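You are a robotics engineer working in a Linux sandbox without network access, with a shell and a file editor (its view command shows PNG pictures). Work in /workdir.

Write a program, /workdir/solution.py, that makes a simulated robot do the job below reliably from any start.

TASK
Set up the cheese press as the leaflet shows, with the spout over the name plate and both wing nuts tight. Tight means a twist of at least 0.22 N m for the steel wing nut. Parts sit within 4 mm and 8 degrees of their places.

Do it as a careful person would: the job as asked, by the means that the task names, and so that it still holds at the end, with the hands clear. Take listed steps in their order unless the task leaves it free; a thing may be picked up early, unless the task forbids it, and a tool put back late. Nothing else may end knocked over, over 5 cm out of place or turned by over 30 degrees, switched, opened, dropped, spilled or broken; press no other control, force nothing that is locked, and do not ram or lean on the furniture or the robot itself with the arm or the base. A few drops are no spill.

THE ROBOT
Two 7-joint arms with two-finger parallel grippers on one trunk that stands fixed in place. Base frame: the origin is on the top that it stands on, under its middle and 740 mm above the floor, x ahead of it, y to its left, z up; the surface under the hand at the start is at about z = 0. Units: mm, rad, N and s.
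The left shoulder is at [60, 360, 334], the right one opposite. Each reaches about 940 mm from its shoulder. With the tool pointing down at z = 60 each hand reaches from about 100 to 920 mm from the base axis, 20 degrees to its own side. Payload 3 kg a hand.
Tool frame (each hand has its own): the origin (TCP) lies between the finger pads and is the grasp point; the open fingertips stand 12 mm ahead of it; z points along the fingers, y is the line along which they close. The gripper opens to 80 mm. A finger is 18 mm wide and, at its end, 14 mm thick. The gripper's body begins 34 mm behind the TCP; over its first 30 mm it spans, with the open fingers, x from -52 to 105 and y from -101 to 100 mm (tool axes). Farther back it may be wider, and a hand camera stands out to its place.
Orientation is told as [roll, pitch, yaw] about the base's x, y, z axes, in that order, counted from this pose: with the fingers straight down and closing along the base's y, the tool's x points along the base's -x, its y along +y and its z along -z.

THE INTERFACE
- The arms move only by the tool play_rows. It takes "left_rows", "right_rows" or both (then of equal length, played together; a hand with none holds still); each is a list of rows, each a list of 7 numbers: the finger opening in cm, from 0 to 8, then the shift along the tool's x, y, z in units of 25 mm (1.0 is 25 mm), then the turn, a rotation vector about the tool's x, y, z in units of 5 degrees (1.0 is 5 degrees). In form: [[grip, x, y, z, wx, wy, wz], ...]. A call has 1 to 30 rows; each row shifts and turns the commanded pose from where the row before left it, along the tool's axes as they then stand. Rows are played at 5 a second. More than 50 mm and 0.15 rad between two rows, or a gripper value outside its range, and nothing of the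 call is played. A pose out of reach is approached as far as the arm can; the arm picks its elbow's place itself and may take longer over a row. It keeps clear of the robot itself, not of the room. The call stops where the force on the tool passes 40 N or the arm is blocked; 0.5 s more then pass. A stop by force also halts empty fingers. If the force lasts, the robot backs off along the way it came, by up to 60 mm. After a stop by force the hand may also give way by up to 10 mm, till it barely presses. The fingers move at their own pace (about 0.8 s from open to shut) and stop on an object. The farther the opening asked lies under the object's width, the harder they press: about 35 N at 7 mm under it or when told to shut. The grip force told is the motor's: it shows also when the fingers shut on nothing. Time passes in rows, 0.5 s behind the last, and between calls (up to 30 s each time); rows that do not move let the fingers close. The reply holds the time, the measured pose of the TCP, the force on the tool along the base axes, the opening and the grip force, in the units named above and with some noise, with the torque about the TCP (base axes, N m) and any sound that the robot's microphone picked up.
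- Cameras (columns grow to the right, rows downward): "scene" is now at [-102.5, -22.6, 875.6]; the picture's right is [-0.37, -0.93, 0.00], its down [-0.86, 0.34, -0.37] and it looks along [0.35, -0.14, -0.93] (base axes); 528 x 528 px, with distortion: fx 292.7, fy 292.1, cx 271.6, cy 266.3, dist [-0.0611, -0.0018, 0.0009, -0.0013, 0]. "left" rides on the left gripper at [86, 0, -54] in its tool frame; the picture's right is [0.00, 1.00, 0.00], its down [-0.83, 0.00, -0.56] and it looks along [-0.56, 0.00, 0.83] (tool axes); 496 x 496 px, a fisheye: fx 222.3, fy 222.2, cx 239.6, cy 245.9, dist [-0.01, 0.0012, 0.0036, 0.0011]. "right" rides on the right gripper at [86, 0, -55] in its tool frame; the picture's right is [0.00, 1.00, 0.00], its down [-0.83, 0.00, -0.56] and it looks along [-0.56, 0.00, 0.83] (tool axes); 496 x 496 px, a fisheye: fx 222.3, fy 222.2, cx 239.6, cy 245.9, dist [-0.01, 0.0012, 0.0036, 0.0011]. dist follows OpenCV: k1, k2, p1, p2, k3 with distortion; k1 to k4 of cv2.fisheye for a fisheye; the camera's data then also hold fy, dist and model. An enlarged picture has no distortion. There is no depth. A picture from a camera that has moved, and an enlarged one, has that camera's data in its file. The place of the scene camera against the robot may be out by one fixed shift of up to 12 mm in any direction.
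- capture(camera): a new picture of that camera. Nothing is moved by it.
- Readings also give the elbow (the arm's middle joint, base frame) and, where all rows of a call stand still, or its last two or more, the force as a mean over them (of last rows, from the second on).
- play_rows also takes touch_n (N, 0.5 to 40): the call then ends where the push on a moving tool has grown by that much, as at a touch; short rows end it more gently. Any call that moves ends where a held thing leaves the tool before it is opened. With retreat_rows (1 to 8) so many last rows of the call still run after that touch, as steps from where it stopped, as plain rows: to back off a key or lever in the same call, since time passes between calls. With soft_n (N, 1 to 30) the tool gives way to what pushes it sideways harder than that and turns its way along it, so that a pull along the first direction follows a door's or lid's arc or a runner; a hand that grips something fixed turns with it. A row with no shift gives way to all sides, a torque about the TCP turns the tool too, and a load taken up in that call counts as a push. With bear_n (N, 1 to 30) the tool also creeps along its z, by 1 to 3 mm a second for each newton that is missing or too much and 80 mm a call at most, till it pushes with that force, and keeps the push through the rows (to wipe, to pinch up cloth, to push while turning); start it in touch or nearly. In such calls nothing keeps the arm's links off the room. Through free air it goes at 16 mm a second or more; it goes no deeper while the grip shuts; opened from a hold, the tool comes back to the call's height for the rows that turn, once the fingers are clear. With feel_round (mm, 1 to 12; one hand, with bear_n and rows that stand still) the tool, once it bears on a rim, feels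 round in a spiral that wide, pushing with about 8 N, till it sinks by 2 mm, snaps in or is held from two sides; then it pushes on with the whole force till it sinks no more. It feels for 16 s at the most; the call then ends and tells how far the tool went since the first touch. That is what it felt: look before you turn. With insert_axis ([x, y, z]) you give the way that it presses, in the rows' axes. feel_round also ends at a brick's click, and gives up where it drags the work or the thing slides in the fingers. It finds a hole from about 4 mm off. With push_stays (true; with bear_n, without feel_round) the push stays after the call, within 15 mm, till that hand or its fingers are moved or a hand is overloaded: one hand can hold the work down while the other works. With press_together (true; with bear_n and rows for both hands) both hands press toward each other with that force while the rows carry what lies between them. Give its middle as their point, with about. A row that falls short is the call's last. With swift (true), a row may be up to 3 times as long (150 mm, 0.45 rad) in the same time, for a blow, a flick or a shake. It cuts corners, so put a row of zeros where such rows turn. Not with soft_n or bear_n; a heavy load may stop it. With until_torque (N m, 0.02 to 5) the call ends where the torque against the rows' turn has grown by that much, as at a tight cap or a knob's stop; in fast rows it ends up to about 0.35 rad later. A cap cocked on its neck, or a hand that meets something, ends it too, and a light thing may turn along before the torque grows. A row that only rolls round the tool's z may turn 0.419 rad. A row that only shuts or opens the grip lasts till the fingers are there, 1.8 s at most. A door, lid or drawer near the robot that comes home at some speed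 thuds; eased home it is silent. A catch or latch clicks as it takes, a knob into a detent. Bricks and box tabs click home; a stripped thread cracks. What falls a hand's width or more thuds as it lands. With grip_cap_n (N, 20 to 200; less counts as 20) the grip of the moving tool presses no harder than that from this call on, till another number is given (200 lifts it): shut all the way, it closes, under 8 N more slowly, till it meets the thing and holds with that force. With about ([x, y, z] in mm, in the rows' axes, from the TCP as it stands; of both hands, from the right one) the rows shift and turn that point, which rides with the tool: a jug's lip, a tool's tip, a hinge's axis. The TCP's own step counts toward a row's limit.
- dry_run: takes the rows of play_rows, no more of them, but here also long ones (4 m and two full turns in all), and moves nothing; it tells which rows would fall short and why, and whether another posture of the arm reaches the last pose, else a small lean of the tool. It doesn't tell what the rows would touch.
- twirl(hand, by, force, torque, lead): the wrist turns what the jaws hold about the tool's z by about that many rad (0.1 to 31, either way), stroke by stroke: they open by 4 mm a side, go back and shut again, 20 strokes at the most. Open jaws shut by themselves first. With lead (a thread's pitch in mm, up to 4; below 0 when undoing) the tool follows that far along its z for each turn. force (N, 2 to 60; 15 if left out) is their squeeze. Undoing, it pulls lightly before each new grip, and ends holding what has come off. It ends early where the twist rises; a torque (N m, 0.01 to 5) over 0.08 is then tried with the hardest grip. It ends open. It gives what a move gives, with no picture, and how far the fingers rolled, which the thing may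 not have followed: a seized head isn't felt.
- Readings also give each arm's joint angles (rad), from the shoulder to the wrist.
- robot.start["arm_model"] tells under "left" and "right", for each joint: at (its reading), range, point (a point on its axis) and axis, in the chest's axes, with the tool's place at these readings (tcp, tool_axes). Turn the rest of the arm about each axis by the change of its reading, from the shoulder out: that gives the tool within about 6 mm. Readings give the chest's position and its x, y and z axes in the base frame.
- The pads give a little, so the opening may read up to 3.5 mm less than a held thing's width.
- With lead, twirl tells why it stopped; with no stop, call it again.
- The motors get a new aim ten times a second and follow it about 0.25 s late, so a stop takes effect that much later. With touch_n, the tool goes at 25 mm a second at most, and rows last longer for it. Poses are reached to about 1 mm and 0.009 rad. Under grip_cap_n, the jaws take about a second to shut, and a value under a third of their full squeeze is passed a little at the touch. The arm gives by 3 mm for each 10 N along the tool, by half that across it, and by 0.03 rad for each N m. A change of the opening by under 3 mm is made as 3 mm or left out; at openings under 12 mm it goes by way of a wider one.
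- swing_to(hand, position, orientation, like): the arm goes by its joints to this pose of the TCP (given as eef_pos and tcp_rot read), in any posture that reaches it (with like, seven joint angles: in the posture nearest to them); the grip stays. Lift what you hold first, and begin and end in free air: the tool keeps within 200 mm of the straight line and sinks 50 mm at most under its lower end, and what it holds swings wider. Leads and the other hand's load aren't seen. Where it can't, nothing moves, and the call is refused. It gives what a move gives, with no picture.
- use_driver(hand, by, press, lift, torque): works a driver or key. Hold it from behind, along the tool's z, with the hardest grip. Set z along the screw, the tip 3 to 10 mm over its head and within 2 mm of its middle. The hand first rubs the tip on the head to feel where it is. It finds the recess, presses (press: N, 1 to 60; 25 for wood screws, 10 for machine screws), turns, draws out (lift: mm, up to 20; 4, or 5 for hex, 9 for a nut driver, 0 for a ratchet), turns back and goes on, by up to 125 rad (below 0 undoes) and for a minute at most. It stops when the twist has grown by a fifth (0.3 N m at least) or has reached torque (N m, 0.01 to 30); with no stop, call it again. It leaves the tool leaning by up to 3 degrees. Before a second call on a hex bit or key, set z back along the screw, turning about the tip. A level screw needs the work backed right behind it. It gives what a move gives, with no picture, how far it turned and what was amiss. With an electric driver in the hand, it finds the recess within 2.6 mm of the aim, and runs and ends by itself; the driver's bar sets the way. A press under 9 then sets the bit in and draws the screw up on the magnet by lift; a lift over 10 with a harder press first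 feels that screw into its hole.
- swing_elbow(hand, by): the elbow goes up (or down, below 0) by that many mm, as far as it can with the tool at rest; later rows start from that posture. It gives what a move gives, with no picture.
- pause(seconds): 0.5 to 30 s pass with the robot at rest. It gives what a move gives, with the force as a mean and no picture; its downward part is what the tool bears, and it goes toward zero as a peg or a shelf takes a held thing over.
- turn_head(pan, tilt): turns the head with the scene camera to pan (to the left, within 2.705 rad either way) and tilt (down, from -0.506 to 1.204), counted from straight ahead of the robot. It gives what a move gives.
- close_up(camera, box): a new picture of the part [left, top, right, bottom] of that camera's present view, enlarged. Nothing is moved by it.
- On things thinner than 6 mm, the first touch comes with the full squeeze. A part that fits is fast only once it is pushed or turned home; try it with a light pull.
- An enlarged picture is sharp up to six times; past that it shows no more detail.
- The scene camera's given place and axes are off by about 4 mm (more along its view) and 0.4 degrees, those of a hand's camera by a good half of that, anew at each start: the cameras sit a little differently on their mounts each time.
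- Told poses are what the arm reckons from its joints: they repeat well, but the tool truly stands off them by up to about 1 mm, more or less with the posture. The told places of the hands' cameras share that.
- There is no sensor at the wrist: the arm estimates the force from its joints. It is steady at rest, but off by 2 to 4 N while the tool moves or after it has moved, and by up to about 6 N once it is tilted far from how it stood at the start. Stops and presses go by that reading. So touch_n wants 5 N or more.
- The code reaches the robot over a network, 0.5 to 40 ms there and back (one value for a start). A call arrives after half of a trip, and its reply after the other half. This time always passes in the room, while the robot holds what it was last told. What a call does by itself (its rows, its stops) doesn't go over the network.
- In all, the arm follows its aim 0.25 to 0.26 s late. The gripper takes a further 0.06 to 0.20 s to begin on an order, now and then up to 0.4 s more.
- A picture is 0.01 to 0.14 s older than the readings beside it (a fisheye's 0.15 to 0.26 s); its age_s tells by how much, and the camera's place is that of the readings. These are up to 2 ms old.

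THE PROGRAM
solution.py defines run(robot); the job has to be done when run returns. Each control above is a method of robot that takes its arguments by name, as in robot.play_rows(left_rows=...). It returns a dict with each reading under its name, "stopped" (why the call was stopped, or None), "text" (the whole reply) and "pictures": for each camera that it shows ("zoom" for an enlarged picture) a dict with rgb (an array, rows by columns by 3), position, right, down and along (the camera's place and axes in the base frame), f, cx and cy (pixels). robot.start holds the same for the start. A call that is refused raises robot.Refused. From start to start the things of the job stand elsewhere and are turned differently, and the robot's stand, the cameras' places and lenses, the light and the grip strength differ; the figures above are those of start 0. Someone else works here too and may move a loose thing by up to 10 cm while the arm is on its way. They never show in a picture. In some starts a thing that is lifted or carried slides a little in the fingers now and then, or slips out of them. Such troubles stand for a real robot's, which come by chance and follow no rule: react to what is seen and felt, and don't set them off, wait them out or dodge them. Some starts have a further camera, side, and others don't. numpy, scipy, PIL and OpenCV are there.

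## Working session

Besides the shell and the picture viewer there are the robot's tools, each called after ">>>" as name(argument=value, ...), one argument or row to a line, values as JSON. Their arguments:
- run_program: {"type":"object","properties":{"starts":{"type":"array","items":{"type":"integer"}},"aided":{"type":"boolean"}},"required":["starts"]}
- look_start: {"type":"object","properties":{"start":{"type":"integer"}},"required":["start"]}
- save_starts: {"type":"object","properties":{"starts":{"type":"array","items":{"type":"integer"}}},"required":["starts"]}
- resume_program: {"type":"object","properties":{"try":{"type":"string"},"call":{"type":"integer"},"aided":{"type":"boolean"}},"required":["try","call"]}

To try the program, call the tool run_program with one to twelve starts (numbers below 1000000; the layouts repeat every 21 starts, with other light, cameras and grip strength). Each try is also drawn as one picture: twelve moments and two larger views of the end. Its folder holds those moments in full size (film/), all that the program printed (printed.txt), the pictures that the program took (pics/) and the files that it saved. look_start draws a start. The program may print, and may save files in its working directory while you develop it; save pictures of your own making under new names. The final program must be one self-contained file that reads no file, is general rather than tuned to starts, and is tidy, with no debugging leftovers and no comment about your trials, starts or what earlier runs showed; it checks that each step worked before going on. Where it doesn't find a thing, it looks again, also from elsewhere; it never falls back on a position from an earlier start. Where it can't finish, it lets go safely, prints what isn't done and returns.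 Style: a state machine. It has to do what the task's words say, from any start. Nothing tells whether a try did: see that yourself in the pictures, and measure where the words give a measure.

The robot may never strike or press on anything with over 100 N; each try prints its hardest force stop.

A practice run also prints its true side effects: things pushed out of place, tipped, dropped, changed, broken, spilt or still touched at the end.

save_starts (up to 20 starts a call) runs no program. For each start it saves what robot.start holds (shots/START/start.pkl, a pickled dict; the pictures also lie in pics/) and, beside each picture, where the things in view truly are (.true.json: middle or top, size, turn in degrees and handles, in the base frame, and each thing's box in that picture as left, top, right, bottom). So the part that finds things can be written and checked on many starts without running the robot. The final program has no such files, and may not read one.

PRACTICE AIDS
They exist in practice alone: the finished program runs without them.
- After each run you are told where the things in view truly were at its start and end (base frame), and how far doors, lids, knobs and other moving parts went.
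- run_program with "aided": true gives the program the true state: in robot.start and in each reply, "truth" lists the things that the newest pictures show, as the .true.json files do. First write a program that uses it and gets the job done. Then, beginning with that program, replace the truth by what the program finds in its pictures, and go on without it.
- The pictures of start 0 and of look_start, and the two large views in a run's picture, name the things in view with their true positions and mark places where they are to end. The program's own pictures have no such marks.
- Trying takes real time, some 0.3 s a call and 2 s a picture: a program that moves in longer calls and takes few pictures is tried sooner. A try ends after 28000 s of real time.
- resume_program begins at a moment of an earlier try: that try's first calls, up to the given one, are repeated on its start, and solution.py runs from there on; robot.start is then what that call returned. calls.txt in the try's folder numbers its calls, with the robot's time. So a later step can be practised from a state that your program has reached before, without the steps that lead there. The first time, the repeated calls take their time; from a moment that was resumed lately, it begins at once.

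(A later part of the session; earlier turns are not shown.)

```bash
cd /workdir && cat src/a_head.py src/c_hand.py src/d_plan.py
```

```text
"""Sets up the cheese press: tray, hoop, follower, pusher, beam, two springs and two wing nuts.

Units are mm, rad and N; poses are (position, rotation matrix) in the base frame.
"""
from contextlib import suppress
from dataclasses import dataclass, field
from enum import Enum, auto

import cv2
import numpy as np
from scipy.spatial.transform import Rotation

# ---------------------------------------------------------------------------------------------
# Sizes of the parts
# ---------------------------------------------------------------------------------------------
BOARD_HALF, BOARD_TOP = (125.0, 85.0), 32.0
ROD_X, ROD_R, ROD_TOP = 88.0, 4.0, 220.0
PEGS, PEG_TOP = [(x, y, 0.0) for x in (-51, 51) for y in (-51, 51)], 44.0
TRAY_R, TRAY_TOP, TRAY_FLOOR, SPOUT_END = 66.0, 20.0, 4.0, 94.0
HOOP_R, HOOP_WALL, HOOP_TOP, CURD_TOP = 46.0, 3.0, 75.0, 48.0
DISC_R, DISC_TOP, KNOB_R, KNOB_TOP = 41.4, 11.5, 11.7, 35.0
PUSHER_R, PUSHER_TOP = 20.8, 52.0
BEAM_HALF, BEAM_TOP, BEAM_HOLE_R = (110.0, 17.0), 22.0, 4.5
SPRING_R, SPRING_BORE_R, SPRING_TOP = 9.0, 4.7, 32.0
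BOSS_R, BOSS_TOP, WING_GRIP, WING_HALF = 8.4, 11.5, 16.5, 2.1

UP = np.array([0.0, 0.0, 1.0])
TOOL_DOWN = np.diag([-1.0, 1.0, -1.0])


class Trouble(Exception):
    """A step did not work; the state machine decides what to try next."""


class Hindered(Trouble):
    """An arm was stopped, or fell short of its aim."""

    def __init__(self, hand, why):
        super().__init__(f"the {hand.side} arm was hindered: {why}")
        self.hand = hand


class Refusal(Trouble):
    """The robot refused a call, and nothing moved."""


# ---------------------------------------------------------------------------------------------
# Geometry
# ---------------------------------------------------------------------------------------------
def turn(axis, angle):
    return Rotation.from_rotvec(np.asarray(axis, float) * angle).as_matrix()


def yawed(angle):
    return turn(UP, angle)


def tool_down(yaw, lean=0.0):
    """Fingers down; a positive lean lifts the camera and swings the fingers toward its side."""
    return yawed(yaw) @ TOOL_DOWN @ turn((0, 1, 0), lean)


def turn_between(a, b):
    """The rotation vector from a to b, in the axes of a."""
    return Rotation.from_matrix(a.T @ b).as_rotvec()


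def wrap(angle, period=2 * np.pi):
    return (angle + period / 2) % period - period / 2


def heading(vector):
    return np.arctan2(vector[1], vector[0])


def unit(vector):
    return vector / np.linalg.norm(vector, axis=-1, keepdims=True)


def at_height(point, z):
    return np.array([point[0], point[1], z], float)


def circle(radius, z, count, x=0.0, y=0.0):
    angle = np.arange(count) * 2 * np.pi / count
    return np.column_stack([x + radius * np.cos(angle), y + radius * np.sin(angle), np.full(count, z)])


@dataclass
class Pose:
    p: np.ndarray
    R: np.ndarray

    def __matmul__(self, other):
        return Pose(self.p + self.R @ other.p, self.R @ other.R)

    def apply(self, points):
        return np.asarray(points, float) @ self.R.T + self.p

    def inverse(self):
        return Pose(-self.R.T @ self.p, self.R.T)

    def shifted(self, by):
        return Pose(self.p + by, self.R)

    def apart(self, other):
        """The distance and the angle to the other pose."""
        return np.linalg.norm(self.p - other.p), np.linalg.norm(turn_between(self.R, other.R))

    @property
    def yaw(self):
        return heading(self.R[:, 0])


def flat(x, y, z=0.0, yaw=0.0):
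    return Pose(np.array([x, y, z], float), yawed(yaw))


# ---------------------------------------------------------------------------------------------
# Talking to the robot
# ---------------------------------------------------------------------------------------------
class Link:
    """Calls the robot and keeps its newest readings."""

    def __init__(self, robot):
        self.robot = robot
        self.readings = robot.start

    def call(self, name, **arguments):
        try:
            reply = getattr(self.robot, name)(**arguments)
        except self.robot.Refused as refusal:
            raise Refusal(f"{name} was refused: {refusal}") from None
        if "left_eef_pos" in reply:
            self.readings = reply
        return reply


@dataclass
class Load:
    """What the planner needs of a hand: its gap, balls round what it holds, and how far that may be tipped."""
    gap: float
    balls: np.ndarray = field(default_factory=lambda: np.zeros((0, 4)))
    tilt: float = np.pi


class Hand:
    """One arm with its gripper."""

    def __init__(self, link, side):
        self.link, self.side = link, side
        self.chain = Chain(side, link.readings["arm_model"][side]["range"])
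        self.opening = 80.0
        self.load = Load(self.opening)
        self.aim = self.pose

    def read(self, name):
        return np.array(self.link.readings[f"{self.side}_{name}"], float)

    @property
    def pose(self):
        return Pose(self.read("eef_pos"), Rotation.from_euler("xyz", self.read("tcp_rot")).as_matrix() @ TOOL_DOWN)

    @property
    def q(self):
        return self.read("joint angles")

    @property
    def gap(self):
        return float(self.read("finger_gap"))

    @property
    def squeeze(self):
        return float(self.read("grasp_force"))

    def row(self, shift=(0, 0, 0), spin=(0, 0, 0)):
        return [self.opening / 10, *(float(s) / 25 for s in shift), *(float(np.degrees(s)) / 5 for s in spin)]

    def play(self, rows, **options):
        """Plays the rows, and keeps track of the commanded pose from which the next ones count; tells of a stop."""
        for first in range(0, len(rows), 30):
            batch = rows[first:first + 30]
            reply = self.link.call("play_rows", **{f"{self.side}_rows": batch}, **options)
            if reply["stopped"]:
                self.aim = self.pose
                return reply["stopped"]
            if "out of reach" in reply["text"]:
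                self.aim = self.pose
                raise Hindered(self, "it fell short of its aim")
            for row in batch:
                self.aim = self.aim @ Pose(np.array(row[1:4]) * 25, turn(row[4:], np.radians(5)))
        return None

    def rows_to(self, goal, step, swivel=0.13):
        """Rows along the straight way to the goal; fast ones begin and end at half the pace."""
        shift, spin = goal.p - self.aim.p, turn_between(self.aim.R, goal.R)
        count = int(np.ceil(max(np.linalg.norm(shift) / step, np.linalg.norm(spin) / swivel, 1)))
        parts = np.array([0.5] + [1.0] * (count - 1) + [0.5] if count > 1 and step > 6 else [1.0] * count) / count
        rows, rot = [], self.aim.R
        for part in parts:
            rows.append(self.row(rot.T @ shift * part, spin * part))
            rot = rot @ turn(spin, part)
        return rows

    def move(self, goal, step=30.0):
        """Goes straight to the goal through free air."""
        if stop := self.play(self.rows_to(goal, step)):
            raise Hindered(self, stop)

    def settle(self, goal, within=0.5, step=25.0):
        """Goes to the goal and takes out what is left over."""
        self.move(goal, step)
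        for _ in range(2):
            off, twist = goal.p - self.pose.p, turn_between(self.pose.R, goal.R)
            if np.linalg.norm(off) < within and np.linalg.norm(twist) < 0.016 * within:
                break
            self.move(self.aim @ Pose(self.aim.R.T @ off * 0.8, turn(twist, 0.6)))

    def rise(self, z, step=25.0):
        if z > self.aim.p[2] + 1:
            self.move(self.at_height(z), step)

    def feel_down(self, goal, step=4.0, force=6.0):
        """Lowers the tool to the goal or till it touches; a touch counts once it is felt twice at one place."""
        for attempt in range(4):
            before = self.pose.p[2]
            stop = self.play(self.rows_to(goal, step), touch_n=force)
            if stop and "left the tool" in stop:
                raise Hindered(self, stop)
            if not stop or self.pose.p[2] < goal.p[2] + 1 or (attempt and before - self.pose.p[2] < 3):
                return
            self.move(self.aim.shifted(UP * 1.5))

    def at_height(self, z):
        """The commanded pose, raised or lowered."""
        return Pose(at_height(self.aim.p, z), self.aim.R)

    def roll(self, angle, pace, **options):
        """Rolls the tool about its z, clockwise seen from behind it; tells why it stopped, if it did."""
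        count = int(abs(angle) / pace) + 1
        return self.play([self.row(spin=(0, 0, angle / count))] * count, **options)

    def jaws(self, opening):
        self.opening = float(np.clip(opening, 0, 80))
        self.play([self.row()])
        self.load = Load(self.gap)

    def swing(self, q):
        goal = self.chain.pose(q)
        angles = Rotation.from_matrix(goal.R @ TOOL_DOWN).as_euler("xyz")
        reply = self.link.call("swing_to", hand=self.side, position=goal.p.tolist(), orientation=angles.tolist(),
                               like=q.tolist())
        self.aim = self.pose if reply["stopped"] else goal
        if reply["stopped"]:
            raise Hindered(self, reply["stopped"])


# ---------------------------------------------------------------------------------------------
# Planning: postures and ways that keep clear of the room
# ---------------------------------------------------------------------------------------------
PARK = np.array([0.0, -0.28, 0.0, 1.57, 0.0, 2.2, 0.0])
# Postures of the idle arm: parked, or raised with its shoulder turned out of the way.
IDLE = [PARK, *(np.array([yaw, -0.3, 0.0, 1.0, 0.0, 1.6, 0.0]) for yaw in (1.1, -1.1))]
LEAST_CLEARANCE = 3.0
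# The mast with its foot, bracket and head, and the feet of the arms with the room that the robot keeps round them.
ROBOT_SOLIDS = [prism(0, 0, 0, 96, 56), prism(-22, 0, 64, 118, 14, (86, 18)), prism(-90, 0, 784, 1000, 106),
                *(prism(-0.22 * (z - 90), 0, z, z + 60, 27) for z in range(100, 400, 60)),
                prism(-130, 0, 400, 800, 31, (50, 0)),
                *(solid for y in (-360, 360) for solid in (
                    prism(-8, y, 0, 26, 14, (77, 83)), prism(-20, y, 0, 138, 34, (55, 50)),
                    prism(60, y, 0, 180, 97), prism(60, y, 48, 150, 101)))]


@dataclass
class Reach:
    """A posture from which one of the asked ways can be played as straight rows."""
    hand: Hand
    index: int
    entry: np.ndarray
    idle: np.ndarray
    cost: float

    def cost_from(self, q):
        return self.cost + joint_distance(self.entry, q)


def joint_distance(a, b):
    """The cost of going from one posture to another; rolling the forearm over costs most."""
    change = np.abs(a - b)
    return 0.08 * change.sum(-1) + 1.5 * np.maximum(0, change[..., 4] - 1.5)


class Planner:
    def __init__(self, hands):
        self.hands = hands
        self.solids = {}
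        self.shunned = []
        self.random = np.random.default_rng(0)

    def other(self, hand):
        return next(h for h in self.hands if h is not hand)

    def clearance(self, hand, q, load, touches=(), other=PARK):
        """The least room round the arm in each posture. Fingers and load may meet the things in touches."""
        fingers = np.vstack([FINGER_BALLS + (0, load.gap / 2, 0, 0)] * 2)
        fingers[len(FINGER_BALLS):, 1] *= -1
        carried = np.vstack([HAND_BALLS, fingers, load.balls])
        centres = hand.chain.balls(q, carried)
        radii = np.r_[LINK_BALLS[:, 4], carried[:, 3]]
        links, body = len(LINK_BALLS), len(LINK_BALLS) + len(HAND_BALLS)
        joint = LINK_BALLS[:, 0]
        margin = np.r_[np.where(joint < 5, 12.0, 5.0), np.zeros(len(carried))]

        firm = [solid for name, solids in self.solids.items() if name not in touches for solid in solids]
        room = prism_distance(centres, firm)
        room[:, :body] = np.minimum(room[:, :body], prism_distance(
            centres[:, :body], [solid for name in touches for solid in self.solids.get(name, ())]))
        above = slice(0, body if "table" in touches else None)
        room[:, above] = np.minimum(room[:, above], centres[:, above, 2])

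        wrist, trunk, forearm = links - 8, int((joint < 2).sum()), int((joint < 5).sum())
        room[:, trunk:] = np.minimum(room[:, trunk:], prism_distance(centres[:, trunk:], ROBOT_SOLIDS))
        least = (room - radii - margin).min(1)

        def apart(own, others, their_radii):
            a, b = centres[:, own].astype(np.float32), others.astype(np.float32)
            square = (a * a).sum(2)[:, :, None] + (b * b).sum(2)[:, None] - 2 * a @ b.transpose(0, 2, 1)
            return (np.sqrt(np.maximum(square, 0)) - their_radii.astype(np.float32)).min(2) - radii[own]

        mate = self.other(hand).chain.balls(other[None], WHOLE_HAND)
        return np.min([least, (apart(slice(None), mate, np.r_[LINK_BALLS[:, 4], WHOLE_HAND[:, 3]]) - margin).min(1) - 16,
                       apart(slice(wrist, None), centres[:, :trunk], radii[:trunk]).min(1) - 13,
                       apart(slice(links, None), centres[:, trunk:forearm], radii[trunk:forearm]).min(1) + 5], 0)

    def reaches(self, hand, ways, load, touches=(), costs=None, idle=PARK):
        """Ranks postures for the ways. Each way lists poses from its innermost one out to its entry."""
        if not ways:
            return []
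        chain = hand.chain
        p = np.array([[pose.p for pose in way] for way in ways])
        rot = np.array([[pose.R for pose in way] for way in ways])
        q, index = chain.guesses(p[:, 0], rot[:, 0])
        q, good = chain.solve(q, p[index, 0], rot[index, 0], 14)
        good &= chain.slack(q) > 0.04
        q, index = q[good], index[good]
        if len(q):
            good = self.clearance(hand, q, load, touches, idle) > LEAST_CLEARANCE
            q, index = q[good], index[good]
        path = q[:, None]
        for leg in range(1, p.shape[1]):
            if not len(path):
                break
            length = np.linalg.norm(p[:, leg] - p[:, leg - 1], axis=1).max() / 30
            angle = np.linalg.norm(turn_between(rot[0, leg - 1], rot[0, leg])) / 0.2
            more, good = chain.follow(path[:, -1], p[index, leg], rot[index, leg], int(max(length, angle)) + 1)
            good &= chain.slack(more).min(1) > 0.04
            path, index = np.concatenate([path, more[:, 1:]], 1)[good], index[good]
        if not len(path):
            return []
        room = self.clearance(hand, path.reshape(-1, 7), load, touches, idle).reshape(len(path), -1).min(1)
        key, entry = path[:, 0], path[:, -1]
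        cost = (np.maximum(0, 28 - room) ** 2 / 120 + 25 * np.maximum(0, 0.35 - chain.slack(path).min(1)) ** 2
                + 0.35 * key[:, 2] ** 2 + 0.2 * key[:, 4] ** 2)
        for pose in (pose for own, pose in self.shunned if own is hand):
            away = (((p - pose.p) / 90) ** 2).sum(2) + 12 * ((rot - pose.R) ** 2).sum((2, 3))
            cost += 12 * np.exp(-away.min(1))[index]
        if costs is not None:
            cost += np.asarray(costs)[index]
        return [Reach(hand, index[k], entry[k], idle, cost[k]) for k in np.argsort(cost) if room[k] > LEAST_CLEARANCE]

    def route(self, hand, start, goal, load, other=PARK):
        """Postures that lead from the start to the goal by straight moves of the joints, or None."""
        chain, ends = hand.chain, np.array([start, goal])
        end_p, end_rot = chain.tool(ends)
        end_room = self.clearance(hand, ends, load, other=other) - 2
        if end_room[1] < -5:
            return None
        steepest = np.cos(min(np.pi, np.arccos(np.clip(-end_rot[:, 2, 2].max(), -1, 1)) + load.tilt))

        def free(q, room):
            p, rot = chain.tool(q)
            need = (end_room + room ** 2 / 2700 * np.linalg.norm(p[:, None] - end_p, axis=2)).min(1)
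            clear = self.clearance(hand, q, load, other=other) >= np.minimum(need, room)
            return clear & (-rot[:, 2, 2] >= steepest) & (p[:, 2] > end_p[:, 2].min() - 25)

        def free_legs(starts, stops, room):
            starts, stops = np.broadcast_arrays(np.atleast_2d(starts), np.atleast_2d(stops))
            good = np.ones(len(starts), bool)
            for step in (0.3, 0.03):
                legs = [np.linspace(a, b, int(np.abs(b - a).max() / step) + 2) for a, b in zip(starts[good], stops[good])]
                if legs:
                    firsts = np.cumsum([0] + [len(leg) for leg in legs[:-1]])
                    good[good] = np.logical_and.reduceat(free(np.vstack(legs), room), firsts)
            return good

        def length(a, b):
            return np.linalg.norm((a - b) * (1, 1, 1, 1, 0.5, 0.5, 0.2), axis=-1)

        rises = np.tile([60.0, 140, 220, 300, 380], 2)[:, None] * UP
        lifted = chain.follow(ends.repeat(5, 0), end_p.repeat(5, 0) + rises, end_rot.repeat(5, 0), 6)[0][:, -1]
        for room, count, spread in ((20, 12, 0.15), (18, 70, 0.3), (10, 140, 0.5), (5, 240, 0.7)):
            if free_legs(*ends, room)[0]:
                return list(ends)
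            first, last = lifted[self.random.integers(0, 5, count)], lifted[self.random.integers(5, 10, count)]
            vias = first + (last - first) * self.random.random((count, 1)) + self.random.normal(0, spread, (count, 7))
            if len(load.balls):
                p, rot = chain.tool(vias)
                vias = chain.solve(vias, p, np.array([tool_down(heading(-r[:, 0])) for r in rot]), 3)[0]
            vias = np.vstack([lifted, np.clip(vias, chain.low + 0.1, chain.high - 0.1)])
            vias = vias[free(vias, room)]
            if not len(vias):
                continue
            near, far = free_legs(ends[0], vias, room), free_legs(vias, goal, room)
            pairs = np.array([(a, b) for a in np.flatnonzero(near) for b in np.flatnonzero(far)], int).reshape(-1, 2)
            a, b = vias[pairs[:, 0]], vias[pairs[:, 1]]
            order = np.argsort(length(ends[0], a) + length(a, b) + length(b, goal) + 0.5 * (pairs[:, 0] != pairs[:, 1]))
            for batch in np.array_split(order[:160], 8):
                for k in batch[free_legs(a[batch], b[batch], room)]:
                    return [ends[0], a[k], b[k], goal]
        return None

    def leg(self, hand, goal, halvings=3):
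        """Swings along a checked leg, in halves where it bows or is refused; tells whether the arm kept to it."""
        p = hand.chain.tool(np.linspace(hand.q, goal, 13))[0]
        bow = np.linalg.norm(p - np.linspace(p[0], p[-1], 13), axis=1).max()
        if not halvings or (bow < 130 and min(p[0, 2], p[-1, 2]) - p[:, 2].min() < 30):
            try:
                hand.swing(goal)
                return np.abs(hand.q - goal).max() < 0.35
            except Refusal:
                if not halvings:
                    hand.move(hand.chain.pose(goal))
                    return np.abs(hand.q - goal).max() < 0.35
        return self.leg(hand, (hand.q + goal) / 2, halvings - 1) and self.leg(hand, goal, halvings - 1)

    def travel(self, hand, goal):
        """Takes the arm to the posture, planning anew where it strays."""
        for _ in range(3):
            way = self.route(hand, hand.q, goal, hand.load, self.other(hand).q)
            if way is None:
                break
            if all(self.leg(hand, b) for a, b in zip(way, way[1:]) if np.abs(a - b).max() > 0.01):
                return
            if np.abs(hand.q - goal).max() < 0.7 and hand.pose.apart(hand.chain.pose(goal))[0] < 5:
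                return
        raise Refusal(f"no free way for the {hand.side} arm")

    def enter(self, reaches, near=None):
        """Takes an arm to the entry of the best reach that it can get to, with the other arm out of the way."""
        for reach in sorted(reaches, key=lambda r: r.cost_from(r.hand.q if near is None else near))[:5]:
            try:
                self.send_off(self.other(reach.hand), reach.idle)
                self.travel(reach.hand, reach.entry)
                return reach
            except Refusal:
                continue
        raise Refusal("no arm can get there")

    def allows(self, hand, goal, touches):
        """Whether straight rows from where the arm stands get to the goal, and keep clear."""
        path, there = hand.chain.follow(hand.q[None], goal.p[None], goal.R[None], 5)
        return (there[0] and hand.chain.slack(path).min() > 0.02
                and self.clearance(hand, path[0], hand.load, touches, self.other(hand).q).min() > LEAST_CLEARANCE)

    def headroom(self, hand):
        """How far the hand should go straight up to get clear of all round it."""
        rises = np.arange(0, 281, 20.0)
        goals = hand.pose.p + rises[:, None] * UP
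        path = hand.chain.follow(hand.q[None], goals[-1:], hand.pose.R[None], len(rises) - 1)[0][0]
        room = self.clearance(hand, path, hand.load, other=self.other(hand).q)
        bulk = self.clearance(hand, path, hand.load, list(self.solids.keys() - {"room"}), self.other(hand).q)
        there = (np.linalg.norm(hand.chain.tool(path)[0] - goals, axis=1) < 2) & (bulk > min(bulk[0] - 2, 3))
        there = np.logical_and.accumulate(there)
        return rises[(np.minimum(room, 25) + 0.2 * np.minimum(rises, 80) - 0.01 * rises - 1e3 * ~there).argmax()]

    def park(self, hand, posture=PARK):
        if np.abs(hand.q - posture).max() > 0.1:
            self.travel(hand, posture)

    def send_off(self, hand, posture=PARK):
        """Parks the arm; the other one gives way first if it has to."""
        try:
            self.park(hand, posture)
        except Refusal:
            self.park(self.other(hand))
            self.park(hand, posture)
```

```bash
cd /workdir && cat src/f_see.py src/g_kind.py
```

```text
# ---------------------------------------------------------------------------------------------
# Pictures, and fitting shapes to them
# ---------------------------------------------------------------------------------------------
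def tones(rgb):
    """Brightness, redness and yellowness as logarithms, so that exposure and cast only shift them."""
    red, green, blue = cv2.split(np.log(rgb.astype(np.float32) + 6))
    return cv2.merge([(red + 2 * green + blue) / 4, red - green, (red + green) / 2 - blue])


class View:
    """A picture's tones with its camera, and what is known to stand in the way."""

    def __init__(self, tone, camera, focal, centre, bend=None, cover=NOTHING):
        self.tone, self.camera, self.cover = tone, camera, cover
        self.focal, self.centre, self.bend = np.array(focal, float), np.array(centre, float), bend
        self.cache = {}

    @classmethod
    def of(cls, picture, shift=NONE, cover=NOTHING):
        axes = np.column_stack([picture[name] for name in ("right", "down", "along")])
        camera = Pose(picture["position"] + shift, Rotation.from_matrix(axes).as_matrix())
        return cls(tones(picture["rgb"]), camera, (picture["f"], picture.get("fy", picture["f"])),
                   (picture["cx"], picture["cy"]), picture.get("dist"), cover)

    def behind(self, shape):
        """The same picture, with the shape in the way too."""
        return View(self.tone, self.camera, self.focal, self.centre, self.bend, self.cover + shape)

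    def project(self, points):
        """Pixels of the points, and which of them lie in the picture."""
        local = (points - self.camera.p) @ self.camera.R
        if self.bend is None:
            plane, inside = local[..., :2] / np.maximum(local[..., 2:], 1), local[..., 2] > 1
        else:
            off = np.linalg.norm(local[..., :2], axis=-1, keepdims=True) + 1e-9
            angle = np.arctan2(off, local[..., 2:])
            plane = local[..., :2] / off * angle * np.polyval([*self.bend[::-1], 1], angle ** 2)
            inside = angle[..., 0] < FISHEYE_ANGLE
        pixels = plane * self.focal + self.centre
        return pixels, inside & (pixels > 1).all(-1) & (pixels < np.array(self.tone.shape[1::-1]) - 2).all(-1)

    def place(self, pixels, z):
        """Where the rays of a picture without distortion meet the height z."""
        plane = (np.asarray(pixels, float) - self.centre) / self.focal
        rays = np.concatenate([plane, np.ones_like(plane[..., :1])], -1) @ self.camera.R.T
        return self.camera.p + rays * (z - self.camera.p[2]) / rays[..., 2:]

    def grain(self, points, directions):
        """Millimetres per pixel at the points, along the directions."""
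        return 0.1 / (np.linalg.norm(self.project(points + 0.1 * directions)[0] - self.project(points)[0], axis=-1) + 1e-9)

    def blurred(self, blur):
        if ("tone", blur) not in self.cache:
            self.cache["tone", blur] = cv2.GaussianBlur(self.tone * EDGE_TONES, (0, 0), blur)
        return self.cache["tone", blur]

    def grain_field(self, blur):
        """The direction of the edges as vectors of the doubled angle, near 1 long on a clear edge."""
        if ("field", blur) not in self.cache:
            dx, dy = (cv2.Sobel(self.blurred(blur), -1, *order, scale=blur / 8) for order in ((1, 0), (0, 1)))
            xx, yy, xy = (dx * dx).sum(2), (dy * dy).sum(2), (dx * dy).sum(2)
            field = cv2.merge([xx - yy, 2 * xy]) / (xx + yy + FAINT_EDGE ** 2)[..., None]
            self.cache["field", blur] = cv2.GaussianBlur(field, (0, 0), blur * 0.7)
        return self.cache["field", blur]

    def outline(self, shape, cover=NOTHING):
        outline = shape.outline(self.camera.p, self.cover + cover)
        inside = self.project(outline[0])[1]
        return [column[inside] for column in outline]


FISHEYE_ANGLE = 1.05
EDGE_TONES = np.array([1.0, 2.0, 1.2], np.float32)
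FAINT_EDGE = 0.03
SEEN, SURE = 0.5, 0.68
BLURS = np.array([0.8, 1.3, 2.0, 3.0, 4.5, 7.0])


def sample(image, pixels):
    """The image at rows of pixels."""
    return cv2.remap(image, pixels.astype(np.float32), None, cv2.INTER_LINEAR, borderMode=cv2.BORDER_REPLICATE)


def blur_for(pixels):
    return float(BLURS[np.abs(np.log(BLURS / pixels)).argmin()])


def edge_offsets(view, points, tangents, across, reach):
    """For each edge sample, how far across it the picture's edge lies (mm), and how clear that is."""
    grain = view.grain(points, across)
    reach = np.maximum(reach, 2.5 * grain)
    blur = blur_for(np.median(reach / grain) / 7)
    steps = np.linspace(-1, 1, 25)
    ends = [view.project(points + way * reach[:, None] * across)[0] for way in (-1, 0, 1)]
    along = unit(view.project(points + 0.1 * tangents)[0] - ends[1] + 1e-9) * blur * 1.5
    pixels = ends[1][:, None] + (ends[2] - ends[0])[:, None] / 2 * steps[:, None]
    profile = sum(sample(view.blurred(blur), pixels + way * along[:, None]) for way in (-1, 0, 1)) / 3
    slope = np.linalg.norm(np.gradient(profile, axis=1), axis=2) * (12 * blur * grain / reach)[:, None]
    left, middle, right = slope[:, :-2], slope[:, 1:-1], slope[:, 2:]
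    clear = middle ** 2 / (middle ** 2 + FAINT_EDGE ** 2) * ((middle > left) & (middle >= right))
    rows, best = np.arange(len(points)), (clear * middle ** 0.3 * np.exp(-1.5 * steps[1:-1] ** 2)).argmax(1)
    left, middle, right = left[rows, best], middle[rows, best], right[rows, best]
    between = np.clip((right - left) / (2 * (2 * middle - left - right) + 1e-9), -0.5, 0.5)
    return (steps[best + 1] + between / 12) * reach, clear[rows, best], grain


@dataclass
class Fit:
    pose: Pose
    match: float
    count: float


ON_TABLE = np.array([20.0, 20, 0, 0, 0, 0.3])
ROUND_ON_TABLE = np.array([20.0, 20, 0, 0, 0, 0])


def refine(shape, pose, views, freedom, reach, axes=np.eye(3), cover=NOTHING):
    """Moves the shape onto the pictures' edges. The freedom gives the spread of its shifts and turns in the axes."""
    middle = shape.edges[:, :3].mean(0)
    total, match, count = np.zeros(6), 0.0, 0.0
    for span in (*np.geomspace(reach, min(reach, 0.9), 5), 0.9):
        centre, placed, rows = pose.apply(middle), shape.at(pose), []
        for view in views:
            points, tangents, across, weight, _ = view.outline(placed, cover)
            if len(points) > 3:
                offset, clear, grain = edge_offsets(view, points, tangents, across, span)
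                levers = np.hstack([across @ axes, np.cross(points - centre, across) @ axes]) * freedom
                rows.append(np.column_stack([levers, offset, weight, clear, np.maximum(grain * 0.8, span / 4 + 0.1)]))
        if not rows:
            return Fit(pose, 0.0, 0.0)
        rows = np.vstack(rows)
        levers, (offset, weight, clear, noise) = rows[:, :6], rows[:, 6:].T
        step = np.zeros(6)
        for width in (4.0, 2.5, 1.5, 1.5):
            trust = weight * clear / (1 + ((offset - levers @ step) / (width * noise)) ** 2) ** 2 / (3 * noise) ** 2
            step = np.linalg.solve(levers.T * trust @ levers + np.eye(6), levers.T * trust @ offset - total)
        total += step
        rot = turn(axes @ (step * freedom)[3:], 1.0)
        pose = Pose(centre + axes @ (step * freedom)[:3] + rot @ (pose.p - centre), rot @ pose.R)
        count = weight.sum()
        match = (weight * clear * np.exp(-((offset - levers @ step) / (2 * noise)) ** 2)).sum() / count
    return Fit(pose, match, count)


def scan(shape, guesses, views, reach, cover=NOTHING, keep=3):
    """Slides each guess over the level ground within the reach; gives the poses that meet the most edges."""
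    found = []
    grains = [float(view.grain(guesses[0].p, view.camera.R[:, 0])) for view in views]
    pitch = max(reach / 9, 1.5 * min(grains))
    line_of = np.arange(-np.ceil(reach / pitch), np.ceil(reach / pitch) + 1) * pitch
    shifts = np.array([(x, y, 0) for x in line_of for y in line_of if np.hypot(x, y) <= reach + pitch])
    for guess in guesses:
        score, total = np.zeros(len(shifts)), 0.0
        for view, grain in zip(views, grains):
            points, tangents, _, weight, _ = view.outline(shape.at(guess), cover)
            if len(points) < 8:
                continue
            pixels = view.project(points)[0]
            along, east, north = ((view.project(points + way * 0.1)[0] - pixels) * 10
                                  for way in (tangents, *np.eye(3)[:2]))
            angle = 2 * np.arctan2(along[:, 0], -along[:, 1])
            moved = pixels + shifts[:, :1, None] * east + shifts[:, 1:2, None] * north
            field = sample(view.grain_field(blur_for(0.6 * pitch / grain)), moved)
            score += np.einsum("gnk,kn->g", field, weight * [np.cos(angle), np.sin(angle)])
            total += weight.sum()
        for _ in range(2 if total else 0):
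            best = score.argmax()
            found.append((score[best] / (total + 5), guess.shifted(shifts[best])))
            score[np.linalg.norm(shifts - shifts[best], axis=1) < 3 * pitch] = -np.inf
    return [pose for _, pose in sorted(found, key=lambda entry: -entry[0])[:keep]], pitch


def plan_view(views, x_range, y_range):
    """Blends pictures from one place into one that looks straight down, a millimetre of the table a pixel."""
    eye = views[0].camera.p
    x, y = np.meshgrid(np.arange(*x_range, dtype=np.float32), np.arange(*y_range, dtype=np.float32)[::-1])
    ground = np.stack([x, y, np.zeros_like(x)], -1)
    total, weights = np.zeros(ground.shape, np.float32), np.zeros(x.shape, np.float32)
    for view in views:
        pixels, inside = view.project(ground)
        tone = sample(view.tone, pixels)
        shared = inside & (weights > 0)
        if shared.any():
            tone += np.median(total[shared][::17] / weights[shared][::17, None] - tone[shared][::17], axis=0)
        border = np.minimum(pixels, np.array(view.tone.shape[1::-1]) - pixels).min(-1)
        weight = inside * (np.clip(border / 30, 0, 1) * (view.focal[0] / 300) ** 3 if view.bend is None else 0.01)
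        total += tone * weight[..., None]
        weights += weight
    camera = Pose(eye, np.diag([1.0, -1.0, -1.0]))
    return View(total / (weights[..., None] + 1e-9), camera, (eye[2], eye[2]), (eye[0] - x[0, 0], y[0, 0] - eye[1]),
                cover=views[0].cover)
# ---------------------------------------------------------------------------------------------
# The things of the job
# ---------------------------------------------------------------------------------------------
# Colours as tones against the table's, with their spread.
WOOD = ((0.58, -0.15, -0.09), (0.25, 0.06, 0.10))
METAL = ((0.40, -0.30, -0.46), (0.45, 0.08, 0.10))
WHITE = ((0.75, -0.29, -0.40), (0.45, 0.09, 0.16))
GREEN = ((0.00, -0.80, -0.36), (0.80, 0.25, 0.25))
REDWOOD = ((-0.14, 0.07, 0.00), (0.14, 0.04, 0.08))
BARE = ((0.00, 0.00, 0.00), (0.30, 0.07, 0.11))
ANY_BARE = ((-0.05, 0.00, 0.00), (0.25, 0.06, 0.08))

ON_SIDE = Pose(NONE, turn((1, 0, 0), np.pi / 2))
HALF_TURN = flat(0, 0, 0, np.pi)


@dataclass
class Rest:
    """A way to lie on the table. The period is the turn after which it looks the same; 0 if it always does."""
    pose: Pose
    period: float


@dataclass(eq=False)
class Grasp:
    """The tool's pose in the thing's frame, and how much less liked it is than the best."""
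    pose: Pose
    cost: float
    seats: bool = True


@dataclass(eq=False)
class Kind:
    """Spins are the poses under which it stays the same; width is the gap of the jaws on it.

    It may be tipped by tilt while it is carried, and counts as seen if a fit matches by least_match.
    """
    name: str
    shape: Shape
    colour: tuple
    rests: list
    spins: list = None
    grasps: list = None
    opening: float = 0.0
    width: tuple = None
    balls: np.ndarray = None
    tilt: float = 1.5
    least_match: float = SEEN

    @property
    def middle(self):
        return (self.shape.corners.min(0) + self.shape.corners.max(0)) / 2

    @property
    def is_round(self):
        return not self.rests[0].period

    @property
    def size(self):
        return float(np.linalg.norm(self.shape.corners - self.middle, axis=1).max())

    def load(self, grip, gap=None):
        """The load of a hand that holds it, with the thing at the pose grip in the tool frame."""
        return Load(gap or self.width[1], np.column_stack([grip.apply(self.balls[:, :3]), self.balls[:, 3]]), self.tilt)


def resting(shape, rot, period):
    corners = shape.corners @ rot.T
    return Rest(Pose(-at_height((corners.min(0) + corners.max(0)) / 2, corners[:, 2].min()), rot), period)


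def twice(shape):
    return shape + shape.at(HALF_TURN)


def yaws(count):
    return [flat(0, 0, 0, 2 * np.pi * k / count) for k in range(count)]


def balls(radius, *centres):
    return np.array([(*centre, radius) for centre in np.vstack(centres)])


def pinches(point, yaw, leans, by_tips=0, cost=0.0):
    """Grasps round the point. A low thing is taken by the tips' lower corner, as it lies (1) or as it stands (-1)."""
    grasps = []
    for lean in leans:
        rot, slant = tool_down(yaw, lean), np.sin(2 * lean)
        on_pad = np.array([4 * slant * by_tips, 0, 5 + 2 * abs(slant)]) if by_tips else NONE
        grasps.append(Grasp(Pose(point - rot @ on_pad, rot), cost + min(abs(lean), 0.8) * (3.0 if lean > 0 else 4.0)))
    return grasps


def spare(grasps, rest=ORIGIN):
    """Grasps, given for the thing in that rest, that only serve to bring it out of a cramped place."""
    return [Grasp(rest.inverse() @ grasp.pose, grasp.cost + 1, False) for grasp in grasps]


def leaflet_shape():
    to_card = Pose(NONE, np.array([[0, 0, 1], [1, 0, 0], [0, 1, 0]], float))
    return slab([(-96.5, 0), (96.5, 0), (66, 265)], -209, 209, 12).at(to_card)


ROD = drum(ROD_R, BOARD_TOP, ROD_TOP, 8, 1).at(flat(ROD_X, 0))
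BOARD = box((-BOARD_HALF[0], BOARD_HALF[0]), (-BOARD_HALF[1], BOARD_HALF[1]), (0, BOARD_TOP), 6, 2.2)
WING_OUTLINE = [(7.3, 11.5), (8.3, 3), (15.2, 4.7), (20.8, 12.5), (20.8, 20.4), (15.7, 22.9), (11.4, 20.4)]
TRAY_SHAPE = (drum(TRAY_R, 0, TRAY_TOP, 5, 0.6, TRAY_R - 3.3, TRAY_FLOOR) + marks(ring(50, 9.5, 6))
              + drum(4.7, TRAY_R, SPOUT_END, 2).at(ON_SIDE.shifted(UP * 10.5)))
HOOP_SHAPE = drum(HOOP_R, 0, HOOP_TOP, 5, 0, HOOP_R - HOOP_WALL, CURD_TOP)
FOLLOWER_SHAPE = drum(DISC_R, 0, DISC_TOP, 4, 0.5) + drum(KNOB_R, DISC_TOP, KNOB_TOP, 3, 3)
PUSHER_SHAPE = drum(PUSHER_R, 0, PUSHER_TOP, 2.5, 1) + marks(ring(KNOB_R + 1, 0, 2, -1, -1))
BEAM_SHAPE = (box((-BEAM_HALF[0], BEAM_HALF[0]), (-BEAM_HALF[1], BEAM_HALF[1]), (0, BEAM_TOP), 4)
              + twice(marks(ring(BEAM_HOLE_R, BEAM_TOP, 1.5, -1), ring(BEAM_HOLE_R, 0, 1.5, -1, -1)).at(flat(ROD_X, 0))))
SPRING_SHAPE = drum(SPRING_R, 0, SPRING_TOP, 1.5, 0, SPRING_BORE_R, -5) + marks(ring(SPRING_BORE_R, 0, 1.5, -1, -1))
NUT_SHAPE = drum(BOSS_R, 0, BOSS_TOP, 2, 1) + twice(slab(WING_OUTLINE, -1, 1, 2.1).at(ON_SIDE))
ROD_END = drum(ROD_R - 0.1, ROD_TOP - 17, ROD_TOP, 1.2, 1)
ROD_END.edges = ROD_END.edges[ROD_END.edges[:, 8] >= 0]
LEANS = (0.0, 0.3, -0.3, 0.55, -0.55, 0.8, -0.8, 1.0, -1.0, 1.25, -1.25, 1.57, -1.57)

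LEAFLET = Kind("leaflet", leaflet_shape(), WHITE, [Rest(ORIGIN, 2 * np.pi)])
BASE = Kind("base", BOARD + twice(ROD), WOOD, [Rest(ORIGIN, np.pi)])
TRAY = Kind("drip tray", TRAY_SHAPE, METAL, [Rest(ORIGIN, 2 * np.pi)], [ORIGIN],
            [grasp for angle in np.radians(np.arange(-60, 241, 15)) for side in (np.pi / 2, -np.pi / 2)
             for grasp in pinches(yawed(angle) @ (TRAY_R - 1, 0, 22), angle + side, LEANS[:5])],
            16, (1.5, 7), balls(18, circle(50, 10, 8), [(0, -80, 10)]), 0.35)
HOOP = Kind("curd hoop", HOOP_SHAPE, WHITE, [Rest(ORIGIN, 0), resting(HOOP_SHAPE, ON_SIDE.R, 2 * np.pi)], yaws(24),
            [grasp for yaw in (0, np.pi) for grasp in pinches((0, HOOP_R - 1.5, 70), yaw, LEANS[:9])],
            16, (1.5, 7), balls(19, circle(29, 15, 6), circle(29, 55, 6)), 0.35)
FOLLOWER = Kind("follower", FOLLOWER_SHAPE, WOOD, [Rest(ORIGIN, 0)], yaws(24),
                pinches((0, 0, 30), 0, LEANS[:5]) + spare(pinches((0, 0, 30), 0, LEANS[5:8])), 45, (20, 26), balls(14, circle(30, 10, 6)), 0.9)
PUSHER = Kind("pusher", PUSHER_SHAPE, REDWOOD, [Rest(ORIGIN, 0), resting(PUSHER_SHAPE, ON_SIDE.R, 2 * np.pi)],
              yaws(24), pinches((0, 0, 41), 0, LEANS), 66, (37, 44), balls(25, [(0, 0, 18)]), 0.9)
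BEAM = Kind("beam", BEAM_SHAPE, WOOD, [Rest(ORIGIN, np.pi), resting(BEAM_SHAPE, ON_SIDE.R, np.pi)], yaws(2),
            [grasp for x in (0, -45, 45) for grasp in pinches((x, 0, 17), 0, LEANS[:5], cost=abs(x) / 18)]
            + spare(grasp for x in (-80, -40, 0, 40, 80) for grasp in pinches((x, 0, 17), 0, LEANS[:7], cost=abs(x) / 30)),
            58, (31, 37), balls(19, [(x, 0, 11) for x in range(-96, 97, 24)]), 0.6, SURE)
SPRING = Kind("spring", SPRING_SHAPE, GREEN, [Rest(ORIGIN, 0), resting(SPRING_SHAPE, ON_SIDE.R, np.pi)],
              [spin @ end for spin in yaws(24) for end in (ORIGIN, Pose(UP * SPRING_TOP, TOOL_DOWN))],
              pinches((0, 0, 23), 0, LEANS, 1), 34, (14, 20), balls(11, [(0, 0, 9)]))
NUT = Kind("wing nut", NUT_SHAPE, METAL,
           [resting(NUT_SHAPE, turn((0, 1, 0), roll) @ ON_SIDE.R, 2 * np.pi) for roll in (0, 0.37, -0.37)]
           + [Rest(ORIGIN, np.pi)], yaws(2),
           pinches((0, 0, WING_GRIP), np.pi / 2, LEANS, 1)
           + spare((grasp for yaw in np.radians([0, -18, 18, 90, 76, 104])
                    for grasp in pinches((0, -WING_GRIP if np.sin(yaw) > 0.5 else -9, 0), yaw, LEANS[:7], -1, 1)), ON_SIDE),
           56, (11, 44), balls(10, [(0, 0, 7)]))


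@dataclass(eq=False)
class Thing:
    kind: Kind
    pose: Pose
    match: float = 1.0
    on_press: bool = False

    @property
    def shape(self):
        return self.kind.shape.at(self.pose)

    @property
    def middle(self):
        return self.pose.apply(self.kind.middle)

    @property
    def roll(self):
        """How far a lying wing nut has rolled onto one wing."""
        lying = self.kind is NUT and abs(self.pose.R[2, 1]) > 0.5
        return np.arctan(self.pose.R[2, 0] / self.pose.R[2, 1]) if lying else 0.0

    @property
    def level_pose(self):
        return self.pose @ flat(0, 0, 0, -self.roll)

    @property
    def solids(self):
        return [prism_round(hull, hull[:, 2].min(), hull[:, 2].max(), 2) for hull in self.shape.hulls]
```

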